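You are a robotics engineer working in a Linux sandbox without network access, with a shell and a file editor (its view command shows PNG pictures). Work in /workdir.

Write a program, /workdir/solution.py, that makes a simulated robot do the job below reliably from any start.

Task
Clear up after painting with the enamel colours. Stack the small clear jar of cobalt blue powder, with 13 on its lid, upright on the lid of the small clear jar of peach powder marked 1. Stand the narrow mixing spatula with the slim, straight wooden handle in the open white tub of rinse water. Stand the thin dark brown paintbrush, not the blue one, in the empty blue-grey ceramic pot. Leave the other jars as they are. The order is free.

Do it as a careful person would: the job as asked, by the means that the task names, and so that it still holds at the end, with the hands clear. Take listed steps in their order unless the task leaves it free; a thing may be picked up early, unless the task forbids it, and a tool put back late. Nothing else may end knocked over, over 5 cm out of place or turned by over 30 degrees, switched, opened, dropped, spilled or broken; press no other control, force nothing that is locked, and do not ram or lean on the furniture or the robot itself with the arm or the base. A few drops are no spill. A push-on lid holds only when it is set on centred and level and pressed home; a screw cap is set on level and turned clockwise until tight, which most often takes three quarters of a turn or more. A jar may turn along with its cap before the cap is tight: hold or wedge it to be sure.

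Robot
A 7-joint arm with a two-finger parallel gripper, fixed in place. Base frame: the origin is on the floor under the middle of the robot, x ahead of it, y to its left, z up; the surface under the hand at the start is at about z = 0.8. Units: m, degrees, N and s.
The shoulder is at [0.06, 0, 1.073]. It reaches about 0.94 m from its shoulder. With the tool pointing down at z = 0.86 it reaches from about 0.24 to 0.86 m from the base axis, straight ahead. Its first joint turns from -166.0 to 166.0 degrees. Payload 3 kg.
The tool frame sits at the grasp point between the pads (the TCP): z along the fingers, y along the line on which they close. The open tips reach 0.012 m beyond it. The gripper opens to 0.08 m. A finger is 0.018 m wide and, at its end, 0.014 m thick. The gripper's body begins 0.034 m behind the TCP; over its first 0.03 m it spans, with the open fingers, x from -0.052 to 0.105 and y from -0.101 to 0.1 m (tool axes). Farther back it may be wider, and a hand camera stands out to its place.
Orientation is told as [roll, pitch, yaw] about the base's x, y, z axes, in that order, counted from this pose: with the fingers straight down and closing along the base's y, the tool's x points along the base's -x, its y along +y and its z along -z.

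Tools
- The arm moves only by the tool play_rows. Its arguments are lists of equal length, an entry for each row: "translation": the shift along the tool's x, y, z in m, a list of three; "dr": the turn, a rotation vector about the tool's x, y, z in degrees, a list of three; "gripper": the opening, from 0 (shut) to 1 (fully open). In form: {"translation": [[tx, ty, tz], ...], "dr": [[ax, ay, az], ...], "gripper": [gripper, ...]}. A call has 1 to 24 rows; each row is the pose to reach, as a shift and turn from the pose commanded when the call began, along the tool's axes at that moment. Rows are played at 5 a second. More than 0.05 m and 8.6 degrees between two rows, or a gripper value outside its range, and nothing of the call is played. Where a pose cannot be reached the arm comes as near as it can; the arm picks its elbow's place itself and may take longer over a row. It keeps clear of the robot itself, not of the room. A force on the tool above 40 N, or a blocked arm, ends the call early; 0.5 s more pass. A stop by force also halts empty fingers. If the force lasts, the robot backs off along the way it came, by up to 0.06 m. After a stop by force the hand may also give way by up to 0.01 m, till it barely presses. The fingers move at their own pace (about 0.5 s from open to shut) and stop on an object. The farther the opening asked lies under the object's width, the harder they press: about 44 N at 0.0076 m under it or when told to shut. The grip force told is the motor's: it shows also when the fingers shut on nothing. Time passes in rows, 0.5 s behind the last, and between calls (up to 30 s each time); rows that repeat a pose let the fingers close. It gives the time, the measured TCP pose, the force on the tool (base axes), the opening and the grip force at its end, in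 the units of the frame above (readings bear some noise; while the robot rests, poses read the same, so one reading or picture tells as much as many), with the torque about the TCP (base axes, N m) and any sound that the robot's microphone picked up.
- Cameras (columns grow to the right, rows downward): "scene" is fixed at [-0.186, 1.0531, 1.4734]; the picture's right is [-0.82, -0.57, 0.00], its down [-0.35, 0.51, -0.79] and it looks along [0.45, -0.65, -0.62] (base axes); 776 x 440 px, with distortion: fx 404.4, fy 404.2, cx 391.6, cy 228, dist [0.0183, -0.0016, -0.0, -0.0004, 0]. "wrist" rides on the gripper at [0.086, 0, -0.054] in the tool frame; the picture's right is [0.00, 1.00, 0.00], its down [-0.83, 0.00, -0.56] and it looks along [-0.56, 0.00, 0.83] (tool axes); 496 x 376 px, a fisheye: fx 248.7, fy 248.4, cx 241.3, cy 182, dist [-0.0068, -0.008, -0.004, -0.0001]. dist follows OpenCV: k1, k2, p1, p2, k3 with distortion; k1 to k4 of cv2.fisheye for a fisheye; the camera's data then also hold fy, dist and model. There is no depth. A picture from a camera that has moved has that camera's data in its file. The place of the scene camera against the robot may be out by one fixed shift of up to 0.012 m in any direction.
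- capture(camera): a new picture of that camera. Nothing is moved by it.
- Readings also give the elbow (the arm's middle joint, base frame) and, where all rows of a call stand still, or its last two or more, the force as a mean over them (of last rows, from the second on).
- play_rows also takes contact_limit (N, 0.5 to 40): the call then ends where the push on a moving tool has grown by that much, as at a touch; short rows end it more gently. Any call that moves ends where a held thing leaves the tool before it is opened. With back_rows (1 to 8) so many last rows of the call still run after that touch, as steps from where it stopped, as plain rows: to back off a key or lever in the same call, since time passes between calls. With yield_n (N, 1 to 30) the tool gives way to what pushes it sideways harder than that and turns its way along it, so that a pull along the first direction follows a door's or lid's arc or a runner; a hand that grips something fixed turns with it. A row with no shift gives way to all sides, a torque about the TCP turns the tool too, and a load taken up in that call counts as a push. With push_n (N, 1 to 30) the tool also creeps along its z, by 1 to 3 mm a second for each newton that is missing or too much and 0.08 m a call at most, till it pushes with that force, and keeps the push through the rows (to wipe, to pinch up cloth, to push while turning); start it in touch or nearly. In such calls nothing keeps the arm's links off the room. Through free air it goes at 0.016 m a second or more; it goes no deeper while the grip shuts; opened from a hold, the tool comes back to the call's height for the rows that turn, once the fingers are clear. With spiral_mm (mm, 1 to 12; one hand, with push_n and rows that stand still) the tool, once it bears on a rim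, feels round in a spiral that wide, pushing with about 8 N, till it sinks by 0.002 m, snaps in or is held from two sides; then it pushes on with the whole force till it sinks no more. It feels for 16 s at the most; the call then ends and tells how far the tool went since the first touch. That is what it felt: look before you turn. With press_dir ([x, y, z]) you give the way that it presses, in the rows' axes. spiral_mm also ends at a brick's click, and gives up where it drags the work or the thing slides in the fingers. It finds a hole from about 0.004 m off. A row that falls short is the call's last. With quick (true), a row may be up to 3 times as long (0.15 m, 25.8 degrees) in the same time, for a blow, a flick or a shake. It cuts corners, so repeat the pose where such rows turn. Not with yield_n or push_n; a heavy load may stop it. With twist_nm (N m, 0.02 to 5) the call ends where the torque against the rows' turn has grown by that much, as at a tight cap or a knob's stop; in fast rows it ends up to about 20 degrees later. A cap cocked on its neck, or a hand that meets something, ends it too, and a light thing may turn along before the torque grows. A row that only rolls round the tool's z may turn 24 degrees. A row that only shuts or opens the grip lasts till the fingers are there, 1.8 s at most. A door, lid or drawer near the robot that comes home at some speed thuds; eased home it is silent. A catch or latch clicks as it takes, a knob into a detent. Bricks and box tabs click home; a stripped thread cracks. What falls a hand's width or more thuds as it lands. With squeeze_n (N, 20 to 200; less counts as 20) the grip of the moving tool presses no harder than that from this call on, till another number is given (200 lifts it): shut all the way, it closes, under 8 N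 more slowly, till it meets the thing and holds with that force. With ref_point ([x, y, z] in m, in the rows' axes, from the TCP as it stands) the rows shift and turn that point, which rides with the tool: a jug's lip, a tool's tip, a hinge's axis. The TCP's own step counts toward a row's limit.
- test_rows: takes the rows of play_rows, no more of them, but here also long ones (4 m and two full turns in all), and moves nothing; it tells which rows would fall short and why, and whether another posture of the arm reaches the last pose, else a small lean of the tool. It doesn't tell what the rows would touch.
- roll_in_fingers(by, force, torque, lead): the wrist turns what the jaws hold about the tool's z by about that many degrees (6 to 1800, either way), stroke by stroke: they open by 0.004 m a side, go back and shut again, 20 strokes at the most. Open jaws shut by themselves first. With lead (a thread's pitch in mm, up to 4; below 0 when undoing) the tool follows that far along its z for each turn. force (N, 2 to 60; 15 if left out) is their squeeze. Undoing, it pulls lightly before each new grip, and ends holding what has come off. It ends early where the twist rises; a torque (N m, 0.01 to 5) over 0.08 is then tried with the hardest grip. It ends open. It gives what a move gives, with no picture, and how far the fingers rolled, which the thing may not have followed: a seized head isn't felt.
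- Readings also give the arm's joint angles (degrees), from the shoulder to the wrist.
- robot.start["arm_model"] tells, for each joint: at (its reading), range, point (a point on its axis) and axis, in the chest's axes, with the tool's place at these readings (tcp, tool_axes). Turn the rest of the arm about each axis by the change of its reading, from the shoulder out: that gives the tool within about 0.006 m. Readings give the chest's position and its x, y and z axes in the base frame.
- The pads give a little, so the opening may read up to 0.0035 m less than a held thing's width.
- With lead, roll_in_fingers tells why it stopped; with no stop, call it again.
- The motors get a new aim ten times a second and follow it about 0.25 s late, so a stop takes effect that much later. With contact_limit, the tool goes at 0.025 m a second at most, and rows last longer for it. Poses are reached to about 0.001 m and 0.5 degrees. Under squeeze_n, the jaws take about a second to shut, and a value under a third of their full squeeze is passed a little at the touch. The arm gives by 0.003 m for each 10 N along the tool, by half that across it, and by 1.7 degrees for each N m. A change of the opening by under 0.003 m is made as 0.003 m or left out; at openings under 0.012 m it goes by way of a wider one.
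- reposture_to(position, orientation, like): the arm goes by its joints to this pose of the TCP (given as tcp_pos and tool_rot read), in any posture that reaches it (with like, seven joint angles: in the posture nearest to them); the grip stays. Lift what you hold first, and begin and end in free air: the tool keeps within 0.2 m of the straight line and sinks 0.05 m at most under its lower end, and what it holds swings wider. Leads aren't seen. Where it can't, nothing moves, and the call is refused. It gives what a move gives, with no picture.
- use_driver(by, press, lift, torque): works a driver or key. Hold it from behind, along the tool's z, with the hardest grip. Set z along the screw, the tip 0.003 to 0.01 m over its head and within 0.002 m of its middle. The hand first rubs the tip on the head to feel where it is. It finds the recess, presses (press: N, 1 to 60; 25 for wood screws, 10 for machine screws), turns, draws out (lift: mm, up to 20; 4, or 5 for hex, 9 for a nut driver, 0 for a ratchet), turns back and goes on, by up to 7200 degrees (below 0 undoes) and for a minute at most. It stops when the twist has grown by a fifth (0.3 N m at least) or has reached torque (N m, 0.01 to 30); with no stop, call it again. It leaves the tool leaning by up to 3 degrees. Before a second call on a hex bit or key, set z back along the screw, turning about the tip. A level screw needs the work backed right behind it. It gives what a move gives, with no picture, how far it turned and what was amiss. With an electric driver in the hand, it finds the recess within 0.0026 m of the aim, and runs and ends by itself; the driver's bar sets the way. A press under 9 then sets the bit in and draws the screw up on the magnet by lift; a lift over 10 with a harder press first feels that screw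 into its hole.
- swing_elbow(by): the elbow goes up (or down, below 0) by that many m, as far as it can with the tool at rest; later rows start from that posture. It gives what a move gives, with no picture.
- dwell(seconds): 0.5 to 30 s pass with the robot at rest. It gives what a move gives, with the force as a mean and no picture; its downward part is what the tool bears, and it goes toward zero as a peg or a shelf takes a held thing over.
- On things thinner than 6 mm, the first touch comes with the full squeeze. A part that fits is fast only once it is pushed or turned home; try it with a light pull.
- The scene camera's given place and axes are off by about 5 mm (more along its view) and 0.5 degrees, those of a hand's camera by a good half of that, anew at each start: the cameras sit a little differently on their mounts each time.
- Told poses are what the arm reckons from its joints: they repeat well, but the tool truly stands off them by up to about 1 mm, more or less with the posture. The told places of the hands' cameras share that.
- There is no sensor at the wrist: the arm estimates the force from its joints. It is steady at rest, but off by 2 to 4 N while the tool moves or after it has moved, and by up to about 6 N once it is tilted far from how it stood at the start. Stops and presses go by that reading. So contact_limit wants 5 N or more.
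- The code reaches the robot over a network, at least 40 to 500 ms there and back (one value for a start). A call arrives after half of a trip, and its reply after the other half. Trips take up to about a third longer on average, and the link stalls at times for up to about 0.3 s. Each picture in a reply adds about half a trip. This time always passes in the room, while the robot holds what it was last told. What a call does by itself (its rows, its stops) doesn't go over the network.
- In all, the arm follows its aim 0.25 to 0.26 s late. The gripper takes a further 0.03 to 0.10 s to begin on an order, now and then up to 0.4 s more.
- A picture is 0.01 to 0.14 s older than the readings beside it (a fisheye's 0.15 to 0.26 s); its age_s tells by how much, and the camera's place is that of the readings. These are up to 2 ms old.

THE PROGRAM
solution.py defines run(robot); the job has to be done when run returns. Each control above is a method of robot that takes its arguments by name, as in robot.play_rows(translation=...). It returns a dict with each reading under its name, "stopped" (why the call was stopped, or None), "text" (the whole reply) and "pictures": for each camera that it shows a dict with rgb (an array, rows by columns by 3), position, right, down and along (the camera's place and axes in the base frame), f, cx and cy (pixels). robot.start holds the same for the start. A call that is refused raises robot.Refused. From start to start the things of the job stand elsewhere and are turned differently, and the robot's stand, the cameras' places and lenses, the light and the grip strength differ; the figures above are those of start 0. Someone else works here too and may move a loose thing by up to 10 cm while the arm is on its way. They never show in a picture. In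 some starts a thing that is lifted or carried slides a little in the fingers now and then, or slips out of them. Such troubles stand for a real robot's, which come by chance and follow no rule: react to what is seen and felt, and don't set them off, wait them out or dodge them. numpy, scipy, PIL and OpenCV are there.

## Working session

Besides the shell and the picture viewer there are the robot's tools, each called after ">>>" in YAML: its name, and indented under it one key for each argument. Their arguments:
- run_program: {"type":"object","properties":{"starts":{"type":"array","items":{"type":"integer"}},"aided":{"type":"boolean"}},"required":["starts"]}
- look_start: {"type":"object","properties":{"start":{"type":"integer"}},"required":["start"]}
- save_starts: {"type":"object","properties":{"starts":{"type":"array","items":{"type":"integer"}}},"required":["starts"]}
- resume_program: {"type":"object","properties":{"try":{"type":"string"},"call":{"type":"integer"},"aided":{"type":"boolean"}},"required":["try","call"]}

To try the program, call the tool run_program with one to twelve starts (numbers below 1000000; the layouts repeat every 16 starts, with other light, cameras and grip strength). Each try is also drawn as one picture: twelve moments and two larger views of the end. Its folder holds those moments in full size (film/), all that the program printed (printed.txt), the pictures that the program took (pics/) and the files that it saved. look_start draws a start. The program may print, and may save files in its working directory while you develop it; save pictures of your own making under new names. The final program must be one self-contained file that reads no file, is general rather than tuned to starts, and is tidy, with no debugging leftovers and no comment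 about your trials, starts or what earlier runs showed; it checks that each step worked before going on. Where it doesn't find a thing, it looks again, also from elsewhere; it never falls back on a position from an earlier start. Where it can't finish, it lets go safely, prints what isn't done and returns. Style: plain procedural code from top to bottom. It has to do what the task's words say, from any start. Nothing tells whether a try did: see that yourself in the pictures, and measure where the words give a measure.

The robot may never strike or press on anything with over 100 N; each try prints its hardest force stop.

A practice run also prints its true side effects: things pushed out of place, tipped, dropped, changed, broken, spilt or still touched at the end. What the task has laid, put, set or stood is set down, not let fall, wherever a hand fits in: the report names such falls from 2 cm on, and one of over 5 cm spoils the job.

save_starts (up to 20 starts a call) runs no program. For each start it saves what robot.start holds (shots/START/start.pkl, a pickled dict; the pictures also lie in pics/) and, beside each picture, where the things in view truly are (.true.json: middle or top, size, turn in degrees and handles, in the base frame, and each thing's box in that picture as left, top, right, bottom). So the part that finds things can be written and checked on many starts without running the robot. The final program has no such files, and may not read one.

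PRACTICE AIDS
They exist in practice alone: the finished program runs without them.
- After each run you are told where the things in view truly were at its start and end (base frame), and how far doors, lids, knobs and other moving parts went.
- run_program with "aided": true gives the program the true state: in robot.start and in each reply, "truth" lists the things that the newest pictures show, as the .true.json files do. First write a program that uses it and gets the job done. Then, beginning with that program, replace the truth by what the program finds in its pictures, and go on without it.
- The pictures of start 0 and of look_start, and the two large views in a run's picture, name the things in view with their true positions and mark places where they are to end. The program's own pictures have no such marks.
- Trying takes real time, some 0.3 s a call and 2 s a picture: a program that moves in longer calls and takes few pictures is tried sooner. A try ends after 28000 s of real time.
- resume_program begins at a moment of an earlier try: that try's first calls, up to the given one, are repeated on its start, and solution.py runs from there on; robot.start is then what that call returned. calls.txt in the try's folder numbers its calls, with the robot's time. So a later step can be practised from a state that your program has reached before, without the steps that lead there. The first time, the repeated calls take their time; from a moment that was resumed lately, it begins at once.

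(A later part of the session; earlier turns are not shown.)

```bash
cd /workdir && cat -n dev/main.py | sed -n 1,480p
```

```text
     1	"""Clears up after painting: the spatula into the rinse tub, jar 13 onto jar 1, the fine brush into its pot.
     2	
     3	Everything is found with the wrist camera. Its fisheye pictures are resampled onto level planes at the heights of the
     4	things, where these show in their true size. A pose of the hand is [x, y, z, yaw, tilt]. The place of a holder is the
     5	middle of its rim, that of a jar the middle of its lid, that of a stick (spatula or brush) its middle followed by the
     6	end that is to go down. Lengths are in metres and angles in degrees.
     7	"""
     8	import itertools
     9	from collections import Counter
    10	from types import SimpleNamespace
    11	
    12	import cv2
    13	import numpy as np
    14	from scipy import ndimage, optimize, signal
    15	from scipy.spatial.transform import Rotation
    16	
    17	# The robot and the table.
    18	UP = np.array([0.0, 0.0, 1.0])
    19	TOOL_DOWN = np.diag([-1.0, 1.0, -1.0])
    20	SHOULDER = np.array([0.06, 0.0, 1.073])
    21	TABLE = 0.8
    22	CRUISE = 0.94
    23	HIGH = 1.05
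    24	OPEN = 0.08
    25	FINGER = 0.014
    26	PINCH = np.array([-0.008, 0.0, 0.009])
    27	FAN = np.radians(np.arange(-44, 8, 0.25))
    28	CAMERA_AT = np.array([0.086, 0.0, -0.0543])
    29	CAMERA_AXES = np.array([[0, 1, 0], [-0.8268, 0, -0.5625], [-0.5625, 0, 0.8268]]).T
    30	HAND_BOXES = [((-0.010, 0.010), (-0.045, 0.045), (-0.034, -0.010)),
    31	              ((-0.020, 0.020), (-0.101, 0.101), (-0.050, -0.034)),
    32	              ((-0.026, 0.026), (-0.103, 0.103), (-0.080, -0.050)),
    33	              ((-0.031, 0.031), (-0.103, 0.103), (-0.125, -0.080)),
    34	              ((-0.052, -0.028), (-0.018, 0.018), (-0.080, -0.042)),
    35	              ((0.074, 0.110), (-0.014, 0.014), (-0.083, -0.047))]
    36	HAND = np.vstack([list(itertools.product(*[np.linspace(low, high, int((high - low) / 0.015) + 2) for low, high in box]))
    37	                  for box in HAND_BOXES])
    38	
    39	# The things. Colours are logarithms: RED is red less green, WARM is red less blue, a tint is (RED, WARM).
    40	LIGHT, RED, WARM, WOOD = range(4)
    41	WOOD_TINT = (0.28, 0.6)
    42	TUB = SimpleNamespace(name='rinse water tub', sort='holder', radius=0.034, lip=0.033, top=0.888, floor=0.802,
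    43	                      tint=(0.0, 0.0))
    44	POT = SimpleNamespace(name='brush pot', sort='holder', radius=0.030, lip=0.027, top=0.885, floor=0.805,
    45	                      tint=(-0.115, -0.17))
    46	
    47	JAR_RADIUS = 0.019
    48	JAR_LIP = 0.016
    49	JAR_HEIGHT = 0.02
    50	POWDER = 0.012
    51	COBALT = SimpleNamespace(name='cobalt blue powder jar', sort='jar', number='13', rivals=('11', '12'),
    52	                         tint=(-0.12, -0.52), label=(-0.0011, 0.0009))
    53	PEACH = SimpleNamespace(name='peach powder jar', sort='jar', number='1', rivals=('2', '3', '7'),
    54	                        tint=(0.23, 0.49), label=(0.0027, 0.0022))
    55	DIGITS = {'1': [(-1.4, 1.0), (0.5, 1.9), (0.5, -1.9)],
    56	          '2': [(-1.3, 1.3), (-0.5, 2.0), (0.8, 2.0), (1.3, 1.0), (-1.3, -2.0), (1.4, -2.0)],
    57	          '3': [(-1.3, 1.5), (0, 2.1), (1.3, 1.3), (0, 0.1), (1.5, -1.0), (0, -2.1), (-1.4, -1.4)],
    58	          '7': [(-1.4, 2.0), (1.4, 2.0), (-0.4, -2.0)]}
    59	
    60	# A stick is measured from its joint, where the handle meets the metal, towards the end that goes down. Each of its
    61	# parts is (feature, contrast, place along the stick, places (along, across) that it stands out against). Its mark
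    62	# weighs the features into one that shows the handle. Its grips and its outline (places, widths) are measured back
    63	# from the lower end. A held stick passes through PINCH; how it is held is its slant from the tool's x towards its z,
    64	# and its reach from there to the lower end. FAN is the range of angles under which the hand's camera then sees it.
    65	SPATULA = SimpleNamespace(
    66	    name='mixing spatula', sort='stick', holder=TUB, length=0.135, width=0.010, height=0.806, tip=0.072,
    67	    handle=(-0.063, 0.0), mark=(0, 0, 1, 0), grips=(0.108, 0.116, 0.101, 0.124),
    68	    outline=((0.0705, 0.0715), (0.006, 0.0097)), bevel=7,
    69	    parts=[(WOOD, 0.45, along, [(along, 0.009), (along, -0.009)]) for along in (-0.052, -0.038, -0.024, -0.010)]
    70	    + [(WARM, 0.4, along, [(along, 0.009), (along, -0.009)]) for along in (-0.052, -0.010)]
    71	    + [(WARM, 0.4, -0.010, [(0.012, 0)]), (WARM, 0.4, -0.052, [(-0.075, 0)])])
    72	BRUSH = SimpleNamespace(
    73	    name='fine brush', sort='stick', holder=POT, length=0.182, width=0.006, height=0.803, tip=0.142,
    74	    handle=(0.0, 0.1), mark=(-0.25, 1.5, 0, 0), grips=(0.126, 0.136, 0.116, 0.146, 0.106),
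    75	    outline=((0, 0.02, 0.1), (0.0022, 0.004, 0.0059)), bevel=1,
    76	    parts=[(LIGHT, -0.25, along, [(along, 0.006), (along, -0.006)]) for along in (0.04, 0.07, 0.1)]
    77	    + [(RED, 0.07, along, [(along, 0.007), (along, -0.007)]) for along in (0.012, 0.045, 0.08)]
    78	    + [(LIGHT, 0.45, -0.012, [(0.03, 0)]), (RED, 0.08, 0.012, [(-0.012, 0)]),
    79	       (WARM, 0.1, -0.034, [(-0.034, 0.006), (-0.034, -0.006), (-0.012, 0)])])
    80	
    81	# Looking. A survey is the half angle of an arc over the table and the stands (radius, height, tilt) along it.
    82	FIRST_SURVEY = (60, [(0.60, 1.10, 0), (0.47, 1.12, 20)])
    83	CLOSE_SURVEY = (65, [(0.66, 1.05, 0), (0.42, 1.06, 20), (0.56, 1.05, 10)])
    84	WIDE_SURVEY = (105, [(0.45, 1.15, 20), (0.62, 1.12, 0)])
    85	VIEW_DISTANCE = {'holder': 0.2, 'jar': 0.14, 'stick': 0.24}
    86	AGREEMENT = {'holder': 0.006, 'jar': 0.003, 'stick': 0.015}
    87	
    88	
    89	# ---------------------------------------------------------------- geometry
    90	
    91	def heading(angle):
    92	    return np.array([np.cos(np.radians(angle)), np.sin(np.radians(angle)), 0.0])
    93	
    94	
    95	def bearing(vector):
    96	    return np.degrees(np.arctan2(vector[1], vector[0]))
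    97	
    98	
    99	def azimuth(point):
   100	    return bearing(point[:3] - SHOULDER)
   101	
   102	
   103	def apart(one, other):
   104	    """The level distance between two points, places or poses."""
   105	    return np.linalg.norm(one[:2] - other[:2])
   106	
   107	
   108	def at_height(point, z):
   109	    return np.r_[point[:2], z, point[3:]]
   110	
   111	
   112	def axes_of(yaw, tilt, roll=0):
   113	    return Rotation.from_euler('ZXY', [yaw, roll, tilt], degrees=True).as_matrix() @ TOOL_DOWN
   114	
   115	
   116	def make_pose(point, yaw, tilt):
   117	    """A pose with its yaw wrapped into the range of the wrist."""
   118	    ahead = azimuth(point)
   119	    return np.r_[point, ahead + (yaw - ahead + 135) % 360 - 135, tilt]
   120	
   121	
   122	def reachable(pose):
   123	    """Whether the wrist joint lies near enough to the shoulder in this pose."""
   124	    along = axes_of(*pose[3:])[:, 2]
   125	    flange = pose[:3] - 0.207 * along - SHOULDER
   126	    return np.hypot(flange @ along, np.linalg.norm(np.cross(flange, along)) - 0.088) < 0.70
   127	
   128	
   129	def within_reach(pose):
   130	    while not reachable(pose):
   131	        pose = pose - np.r_[0.01 * heading(azimuth(pose)), 0, 0]
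   132	    return pose
   133	
   134	
   135	def clearance(job, pose):
   136	    """The room between the hand and the things that stand tall."""
   137	    points = pose[:3] + HAND @ axes_of(*pose[3:]).T
   138	    room = 0.05
   139	    for top, radius in job.tall.values():
   140	        beside = np.linalg.norm(points[:, :2] - top[:2], axis=1) - radius
   141	        room = min(room, np.maximum(beside, points[:, 2] - top[2]).min())
   142	    return room
   143	
   144	
   145	def clearance_on_way(job, pose):
   146	    return min(clearance(job, step) for step in np.linspace(job.pose, pose, 20))
   147	
   148	
   149	# ---------------------------------------------------------------- pictures
   150	
   151	def pixels_of(picture, rays):
   152	    """Where rays, given in the camera's axes, fall in its fisheye picture."""
   153	    spread = np.hypot(rays[..., 0], rays[..., 1]) + 1e-9
   154	    angle = np.arctan2(spread, rays[..., 2])
   155	    scale = angle * np.polyval([*picture['dist'][::-1], 1], angle ** 2) / spread
   156	    pixels = rays[..., :2] * scale[..., None] * [picture['f'], picture['fy']] + [picture['cx'], picture['cy']]
   157	    return pixels.astype(np.float32)
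   158	
   159	
   160	def camera_mount(shots):
   161	    """Finds how the camera really sits on the hand, from the outlines of the finger pads in its pictures."""
   162	    grey = np.log(np.median([shot['rgb'].mean(2) for shot in shots], 0) + 8).astype(np.float32)
   163	    grey = cv2.GaussianBlur(grey, (0, 0), 0.8)
   164	    outline, outward = [], []
   165	    for side, share in itertools.product((-1, 1), np.linspace(0.2, 0.8, 8)):
   166	        corner = np.array([0.0075, side * (shots[0]['gap'] / 2 + 0.0103), 0.0109])
   167	        outline += [corner - [0, side * share * 0.0065, 0], corner - [0, 0, share * 0.018]]
   168	        outward += [(0, 0, 0.0006), (0, side * 0.0006, 0)]
   169	    probes = np.array([np.add(outline, outward), np.subtract(outline, outward)])
   170	
   171	    def mount(change):
   172	        return CAMERA_AT + change[:3] / 1000, CAMERA_AXES @ Rotation.from_rotvec(UP * change[3] / 100).as_matrix()
   173	
   174	    def misfit(change, cap):
   175	        at, axes = mount(change)
   176	        outside, inside = cv2.remap(grey, pixels_of(shots[0], (probes - at) @ axes), None, cv2.INTER_LINEAR)
   177	        return -np.minimum(outside - inside, cap).mean()
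   178	
   179	    shifts = itertools.product(np.arange(-7, 7.1, 0.7), repeat=3)
   180	    coarse = min((np.r_[shift, 0] for shift in shifts), key=lambda change: misfit(change, 0.5))
   181	    simplex = coarse + np.vstack([np.zeros(4), 0.4 * np.eye(4)])
   182	    return mount(optimize.minimize(misfit, coarse, (np.inf,), 'Nelder-Mead', options={'initial_simplex': simplex}).x)
   183	
   184	
   185	def colour_cast(shots):
   186	    """The tint of the light, taken from the brighter half of what is seen, most of which is grey table."""
   187	    colours = np.log(np.vstack([shot['rgb'][20:230:4, 60:440:4].reshape(-1, 3) for shot in shots]) + 8.0)
   188	    light = colours.mean(1)
   189	    return np.median((colours - light[:, None])[light > np.median(light)], 0)
   190	
   191	
   192	def view_of(job, shot):
   193	    at, axes = job.mount
   194	    return dict(shot, at=shot['tool_at'] + shot['tool_axes'] @ at, axes=shot['tool_axes'] @ axes,
   195	                log=(np.log(shot['rgb'] + 8.0) - job.cast).astype(np.float32))
   196	
   197	
   198	def patch(centre, yaw, half_length, half_width, step):
   199	    """A level grid of points; its columns run along the yaw."""
   200	    along = np.arange(-round(half_length / step), round(half_length / step) + 1) * step
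   201	    across = np.arange(-round(half_width / step), round(half_width / step) + 1) * step
   202	    return centre[:3] + along[None, :, None] * heading(yaw) + across[:, None, None] * heading(yaw + 90)
   203	
   204	
   205	def colours_at(view, points):
   206	    """The colours of a grid of points; NaN where they are out of the picture or behind the hand."""
   207	    rays = (points - view['at']) @ view['axes']
   208	    colours = cv2.remap(view['log'], pixels_of(view, rays), None, cv2.INTER_LINEAR, borderValue=(np.nan,) * 3)
   209	    side, down, ahead = np.moveaxis(rays, -1, 0)
   210	    behind_hand = (down > 0.6 * ahead) | ((down > 0.25 * ahead) & (np.abs(side) > 4 * view['gap'] * ahead))
   211	    colours[behind_hand | (np.hypot(side, down) > 1.5 * ahead)] = np.nan
   212	    return colours
   213	
   214	
   215	def likeness(colours, tint):
   216	    red, green, blue = cv2.split(colours)
   217	    return np.exp(-((red - green - tint[0]) / 0.06) ** 2 - ((red - blue - tint[1]) / 0.13) ** 2)
   218	
   219	
   220	def features(colours):
   221	    red, green, blue = cv2.split(colours)
   222	    return cv2.merge([(red + green + blue) / 3, red - green, red - blue, likeness(colours, WOOD_TINT) ** 0.4])
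   223	
   224	
   225	def summits(scores, centre, step, count):
   226	    """The highest points of a square map, as (score, point), each well away from the others."""
   227	    scores = scores.copy()
   228	    found = []
   229	    for _ in range(count):
   230	        _, score, _, spot = cv2.minMaxLoc(scores)
   231	        found.append((score, centre[:3] + step * np.r_[np.subtract(spot, (len(scores) - 1) / 2), 0]))
   232	        cv2.circle(scores, spot, round(0.03 / step), -1, cv2.FILLED)
   233	    return found
   234	
   235	
   236	def blend(maps):
   237	    """The mean of several (scores, share seen) maps of one area."""
   238	    scores, seen = np.sum(maps, 0)
   239	    return scores / (seen + 0.5)
   240	
   241	
   242	# ---------------------------------------------------------------- finding holders and jars
   243	
   244	def ring_map(view, centre, radius, half, step):
   245	    """For each point round the centre: how well edges follow a ring about it, and how much of that ring is seen."""
   246	    reach = int(radius / step) + 4
   247	    colours = colours_at(view, patch(centre, 0, half + reach * step, half + reach * step, step))
   248	    across, along = np.gradient(cv2.GaussianBlur(colours, (5, 5), 0.8), axis=(0, 1))
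   249	    edges = ((along + 1j * across) ** 2).sum(-1)
   250	    seen = np.isfinite(edges)
   251	    edges = np.where(seen, edges, 0)
   252	    edges /= cv2.blur(np.abs(edges), (3, 3)) + 0.002
   253	    spokes = step * (np.arange(-reach, reach + 1) + 1j * np.arange(-reach, reach + 1)[:, None])
   254	    ring = np.exp(-((np.abs(spokes) - radius) / (0.001 + step / 2)) ** 2)
   255	    ring /= ring.sum()
   256	    return (signal.fftconvolve(edges, ring * np.exp(-2j * np.angle(spokes)), 'valid').real,
   257	            signal.fftconvolve(seen, ring, 'valid'))
   258	
   259	
   260	def spot_holder(kind, views):
   261	    centre = at_height(SHOULDER, kind.top)
   262	    scores = blend([ring_map(view, centre, kind.lip, 0.95, 0.002) for view in views])
   263	    return [point for score, point in summits(scores, centre, 0.002, 3) if score > 0.4]
   264	
   265	
   266	def find_holder(kind, view, guess):
   267	    """Finds a rim of the right size and colour near the guess."""
   268	    centre = at_height(guess, kind.top)
   269	    for score, top in summits(ring_map(view, centre, kind.lip, 0.13, 0.001)[0], centre, 0.001, 2):
   270	        if score > 0.6:
   271	            wall = [[top + (kind.lip - inset) * heading(side) for side in range(0, 360, 10)] for inset in (0, 0.002)]
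   272	            tint = np.nanmedian(features(colours_at(view, np.array(wall)))[..., RED:WOOD], (0, 1))
   273	            if np.linalg.norm(tint - kind.tint) < 0.12:
   274	                return top
   275	    return None
   276	
   277	
   278	def powder_map(kind, view, centre, half):
   279	    """For each point round the centre: how much of the jar's colour lies about it, and whether it is seen."""
   280	    powder = likeness(colours_at(view, patch(centre, 0, half, half, 0.002)), kind.tint)
   281	    return ndimage.gaussian_filter(np.nan_to_num(powder), 4), np.isfinite(powder)
   282	
   283	
   284	def spot_jar(kind, views):
   285	    centre = at_height(SHOULDER, TABLE + JAR_HEIGHT)
   286	    rings = blend([ring_map(view, centre, JAR_LIP, 0.95, 0.002) for view in views])
   287	    powder = blend([powder_map(kind, view, at_height(centre, TABLE + POWDER), 0.95) for view in views])
   288	    scores = np.tanh(powder / 0.25) * ndimage.maximum_filter(rings, 7) ** 2
   289	    return [point for score, point in summits(scores, centre, 0.002, 4) if score > 0.01]
   290	
   291	
   292	def label_picture(number):
   293	    """A white label with a number and some of the lid round it, at 0.4 mm to the pixel."""
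   294	    canvas = np.full((160, 220), 0.35, np.float32)
   295	    canvas[21:139, 19:201] = 1
   296	    for i, digit in enumerate(number):
   297	        stroke = 10 * (np.array(DIGITS[digit]) + [5.9 * (i - (len(number) - 1) / 2), 0]) + [110, 80]
   298	        cv2.polylines(canvas, [stroke.round().astype(np.int32)], False, 0, 14)
   299	    return cv2.resize(cv2.GaussianBlur(canvas, (0, 0), 4), None, fx=0.25, fy=0.25, interpolation=cv2.INTER_AREA)
   300	
   301	
   302	def read_lid(kind, view, guesses):
   303	    """Fits the jar's label near the guesses. Gives the middle of the lid if the label bears the right number."""
   304	    label = label_picture(kind.number)
   305	    fits = []
   306	    for guess, yaw, glare in itertools.product(guesses, range(0, 360, 4), (240, np.inf)):
   307	        chart = np.nan_to_num(np.exp(colours_at(view, patch(guess, yaw, 0.024, 0.021, 0.0004))).min(-1), nan=100)
   308	        chart = np.minimum(chart, np.percentile(np.where(chart < glare, chart, 0), 94))
   309	        match = (cv2.matchTemplate(chart, label, cv2.TM_CCOEFF_NORMED)
   310	                 + cv2.matchTemplate(chart[10:-10, 10:-10], label[10:-10, 10:-10], cv2.TM_CCOEFF_NORMED)) / 2
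   311	        _, score, _, (column, row) = cv2.minMaxLoc(match)
   312	        offset = 0.0004 * ([column, row] - (np.array(match.shape[::-1]) - 1) / 2) - kind.label
   313	        lid = guess + offset @ [heading(yaw), heading(yaw + 90)]
   314	        fits.append((score, lid, chart[row + 8:row + 32, column + 8:column + 47]))
   315	    score, lid, digits = max(fits, key=lambda fit: fit[0])
   316	    own, *others = [cv2.matchTemplate(digits, label_picture(number)[10:-10, 10:-10], cv2.TM_CCOEFF_NORMED).max()
   317	                    for number in (kind.number, *kind.rivals)]
   318	    return lid if score > 0.6 and own > max(0.85, *others) else None
   319	
   320	
   321	def find_jar(kind, view, guess):
   322	    """Finds the jar, be it on the table or on another jar."""
   323	    centre = at_height(guess, TABLE + POWDER)
   324	    for amount, spot in summits(powder_map(kind, view, centre, 0.13)[0], centre, 0.002, 2):
   325	        if amount > 0.12:
   326	            sight = (view['at'] - spot) / (view['at'] - spot)[2]
   327	            lids = [at_height(spot + foot * sight, TABLE + foot + JAR_HEIGHT) for foot in (0, JAR_HEIGHT)]
   328	            lid = read_lid(kind, view, lids)
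   329	            if lid is not None:
   330	                return lid
   331	    return None
   332	
   333	
   334	def neighbours(views, lid):
   335	    """Where the jars next to this one stand, as offsets from it."""
   336	    scores = np.mean([ring_map(view, lid, JAR_RADIUS - 0.001, 0.06, 0.001)[0] for view in views], 0)
   337	    return [point - lid for score, point in summits(scores, lid, 0.001, 7) if score > 0.3 and apart(point, lid) > 0.03]
   338	
   339	
   340	# ---------------------------------------------------------------- finding sticks
   341	
   342	def search_stick(kind, view, centre, half):
   343	    """Tries the stick's parts at every place and yaw round the centre. Gives the best score, joint and yaw."""
   344	    step, rim = 0.0015, 70
   345	    centre = at_height(centre[:3], kind.height)
   346	    chart = features(colours_at(view, patch(centre, 0, half + rim * step, half + rim * step, step)))
   347	    size = len(chart)
   348	
   349	    def shifted(layer, along, across):
   350	        row, column = rim + round(across / step), rim + round(along / step)
   351	        return layer[row:row + size - 2 * rim, column:column + size - 2 * rim]
   352	
   353	    def share(layer, contrast, along, others):
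   354	        own = shifted(layer, along, 0)
   355	        return np.tanh(np.minimum.reduce([(own - shifted(layer, *other)) / contrast for other in others]))
   356	
   357	    fits = []
   358	    for yaw in range(0, 360, 2):
   359	        turned = cv2.warpAffine(chart, cv2.getRotationMatrix2D(((size - 1) / 2,) * 2, yaw, 1), (size, size))
   360	        layers = cv2.split(cv2.filter2D(turned, -1, np.outer([1, 2, 1], np.ones(11)) / 44))
   361	        shares = np.array([share(layers[feature], *part) for feature, *part in kind.parts])
   362	        scores = np.nan_to_num(np.fmin.reduce(shares) + np.nansum(shares, 0) / len(shares)) / 2
   363	        (score, offset), = summits(scores - 0.15 * np.isnan(shares).sum(0), np.zeros(3), step, 1)
   364	        fits.append((score, centre + offset[:2] @ [heading(yaw), heading(yaw + 90)], yaw))
   365	    return max(fits, key=lambda fit: fit[0])
   366	
   367	
   368	def peak(profile):
   369	    """How far the top of a profile lies from its middle, in samples and fractions of one."""
   370	    top = int(np.argmax(profile[1:-1])) + 1
   371	    before, at, after = profile[top - 1:top + 2]
   372	    return top + np.clip((after - before) / (2 * (2 * at - before - after) + 1e-9), -0.5, 0.5) - (len(profile) - 1) / 2
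   373	
   374	
   375	def strip_of(view, joint, yaw, start, end, half_width):
   376	    """The features of a strip along a stick's line."""
   377	    middle = joint + (start + end) / 2 * heading(yaw)
   378	    strip = np.ma.masked_invalid(features(colours_at(view, patch(middle, yaw, (end - start) / 2, half_width, 0.0005))))
   379	    return strip.filled(np.ma.filled(np.ma.median(strip, (0, 1)), 0))
   380	
   381	
   382	def align_stick(kind, view, joint, yaw):
   383	    """Refines a stick's line on its handle, and its joint along that line."""
   384	    half = round(kind.width / 0.001)
   385	    bar = np.r_[-np.ones(half), np.ones(2 * half + 1), -np.ones(half)]
   386	    start, end = kind.handle[0] + 0.004, kind.handle[1] - 0.004
   387	    for _ in range(2):
   388	        pieces = np.array_split(strip_of(view, joint, yaw, start, end, kind.width + 0.007) @ kind.mark, 5, axis=1)
   389	        offsets = [0.0005 * peak(np.correlate(piece.mean(1), bar)) for piece in pieces]
   390	        slope, offset = np.polyfit(start + (end - start) * np.linspace(0.1, 0.9, 5), offsets, 1)
   391	        joint, yaw = joint + offset * heading(yaw + 90), yaw + np.degrees(slope)
   392	    line = np.sign(start + end) * strip_of(view, joint, yaw, -0.02, 0.02, 0.001).mean(0) @ kind.mark
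   393	    return joint + 0.0005 * peak(np.correlate(line, np.r_[-np.ones(10), 0, np.ones(10)])) * heading(yaw), yaw
   394	
   395	
   396	def blade_evidence(view, joint, yaw):
   397	    """How clearly the edges of a blade run on from this end of the spatula's handle."""
   398	    light = strip_of(view, joint, yaw, 0.006, 0.068, 0.012)[..., LIGHT]
   399	    edges = cv2.blur(np.abs(np.gradient(light, axis=0)), (21, 1)) + 0.003
   400	    return np.median(np.log(edges[14:35].max(0) / np.r_[edges[:10], edges[-10:]].max(0)))
   401	
   402	
   403	def stick_place(kind, joint, yaw):
   404	    return np.r_[joint + (kind.tip - kind.length / 2) * heading(yaw), joint + kind.tip * heading(yaw)]
   405	
   406	
   407	def spot_stick(kind, views):
   408	    fits = []
   409	    for view in views:
   410	        sight = view['axes'][:, 2]
   411	        fits.append(search_stick(kind, view, view['at'] + sight * (TABLE - view['at'][2]) / sight[2] / 2, 0.26))
   412	    return [stick_place(kind, joint, yaw) for score, joint, yaw in sorted(fits, key=lambda fit: -fit[0])
   413	            if score > 0.45]
   414	
   415	
   416	def find_stick(kind, view, guess):
   417	    """Finds the stick lying near the guess, and which way it points."""
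   418	    score, joint, yaw = search_stick(kind, view, guess, 0.16)
   419	    if score < 0.65:
   420	        return None
   421	    joint, yaw = align_stick(kind, view, joint, yaw)
   422	    if kind is SPATULA:
   423	        other_end = align_stick(kind, view, joint + kind.handle[0] * heading(yaw), yaw + 180)
   424	        joint, yaw = max((joint, yaw), other_end, key=lambda end: blade_evidence(view, *end))
   425	    return stick_place(kind, joint, yaw)
   426	
   427	
   428	def free_widths(view, point, yaw, half):
   429	    """The bare table to the right and left of a stick that takes up half to each side of a point."""
   430	    colours = cv2.GaussianBlur(colours_at(view, patch(point, yaw, 0.012, 0.06, 0.001)), (3, 3), 0.6)
   431	    rough = np.nan_to_num(np.hypot(*np.gradient(colours, axis=(0, 1)))).max((1, 2)) > 0.08
   432	    first = int(half / 0.001) + 5
   433	    bare = np.array([np.argmax(np.r_[side[first:], True]) for side in (rough[60::-1], rough[60:])])
   434	    return 0.001 * (first + bare + 1) - half
   435	
   436	
   437	def standing_evidence(kind, view, top):
   438	    """For many ways of leaning in the holder: how clearly the stick's handle shows where it passes the rim."""
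   439	    leanings = itertools.product(range(0, 360, 4), np.arange(0.15, 0.8, 0.15), range(-60, 61, 15))
   440	    ways = np.array([[top + (kind.holder.lip - kind.width / 2) * heading(side), UP + lean * heading(side + swerve)]
   441	                     for side, lean, swerve in leanings])
   442	    line = ways[:, :1] + np.linspace(-0.008, 0.02, 8)[:, None] * ways[:, 1:]
   443	    flank = np.cross(line - view['at'], ways[:, 1:])
   444	    flank *= 1.2 * kind.width / np.linalg.norm(flank, axis=-1, keepdims=True)
   445	    middle, left, right = [features(colours_at(view, line + side * flank)) @ kind.mark for side in (0, 1, -1)]
   446	    return np.nan_to_num(np.percentile(middle - np.maximum(left, right), 25, axis=1))
   447	
   448	
   449	def fit_held_stick(kind, view, holds):
   450	    """Fits the outline of the stick in the fingers. Gives the best of the holds, and how well it shows along FAN."""
   451	    eye = (view['at'] - view['tool_at']) @ view['tool_axes']
   452	    rays = np.c_[np.sin(FAN), np.full_like(FAN, -eye[1] / 0.09), np.cos(FAN)][:, None]
   453	    rays = rays + np.outer(np.arange(-100, 101), [0, 0.001, 0])
   454	    colours = np.exp(colours_at(dict(view, gap=OPEN), view['at'] + rays @ view['tool_axes'].T))
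   455	    slopes = cv2.blur(ndimage.gaussian_filter1d(colours, 2, axis=1, order=1), (1, 9))
   456	    edges = np.nan_to_num(np.linalg.norm(slopes, axis=-1))
   457	    edges /= ndimage.maximum_filter1d(edges, 25, axis=1) + 0.4
   458	    edges = 0.85 * ndimage.maximum_filter1d(edges, kind.bevel, axis=1) + 0.15 * edges
   459	
   460	    slant, reach = np.radians(holds[:, :1]), holds[:, 1:]
   461	    x, _, z = PINCH - eye
   462	    distance = (z * np.cos(slant) - x * np.sin(slant)) / np.cos(slant + FAN)
   463	    from_end = reach - (z * np.sin(FAN) - x * np.cos(FAN)) / np.cos(slant + FAN)
   464	    half = np.clip(np.interp(from_end, *kind.outline) / distance / 0.002, 3, 65).round().astype(int)
   465	    expected = (from_end > 0) & (edges.max(1) > 0)
   466	    doubt = ((reach[:, 0] - reach.mean()) / 0.004) ** 2
   467	    fits = []
   468	    for near, swerve in itertools.product(range(86, 115), range(-20, 21, 4)):
   469	        line = np.linspace(near, near + swerve, len(FAN)).round().astype(int)[:, None]
   470	        pairs = np.mean([np.take_along_axis(edges, line + side * np.arange(66), 1) for side in (-1, 1)], 0)
   471	        shown = pairs[np.arange(len(FAN)), half]
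   472	        scores = ((shown - 0.5) * expected).sum(1) - doubt
   473	        best = scores.argmax()
   474	        fits.append((scores[best], holds[best], np.ma.array(shown[best], mask=~expected[best])))
   475	    return max(fits, key=lambda fit: fit[0])[1:]
   476	
   477	
   478	def dips_into(kind, view, top, hold):
   479	    """Tells whether the holder is in its place, with the held stick seen in its mouth but not before its wall."""
   480	    ahead = heading(bearing(view['tool_axes'][:, 1]) - 90)
```

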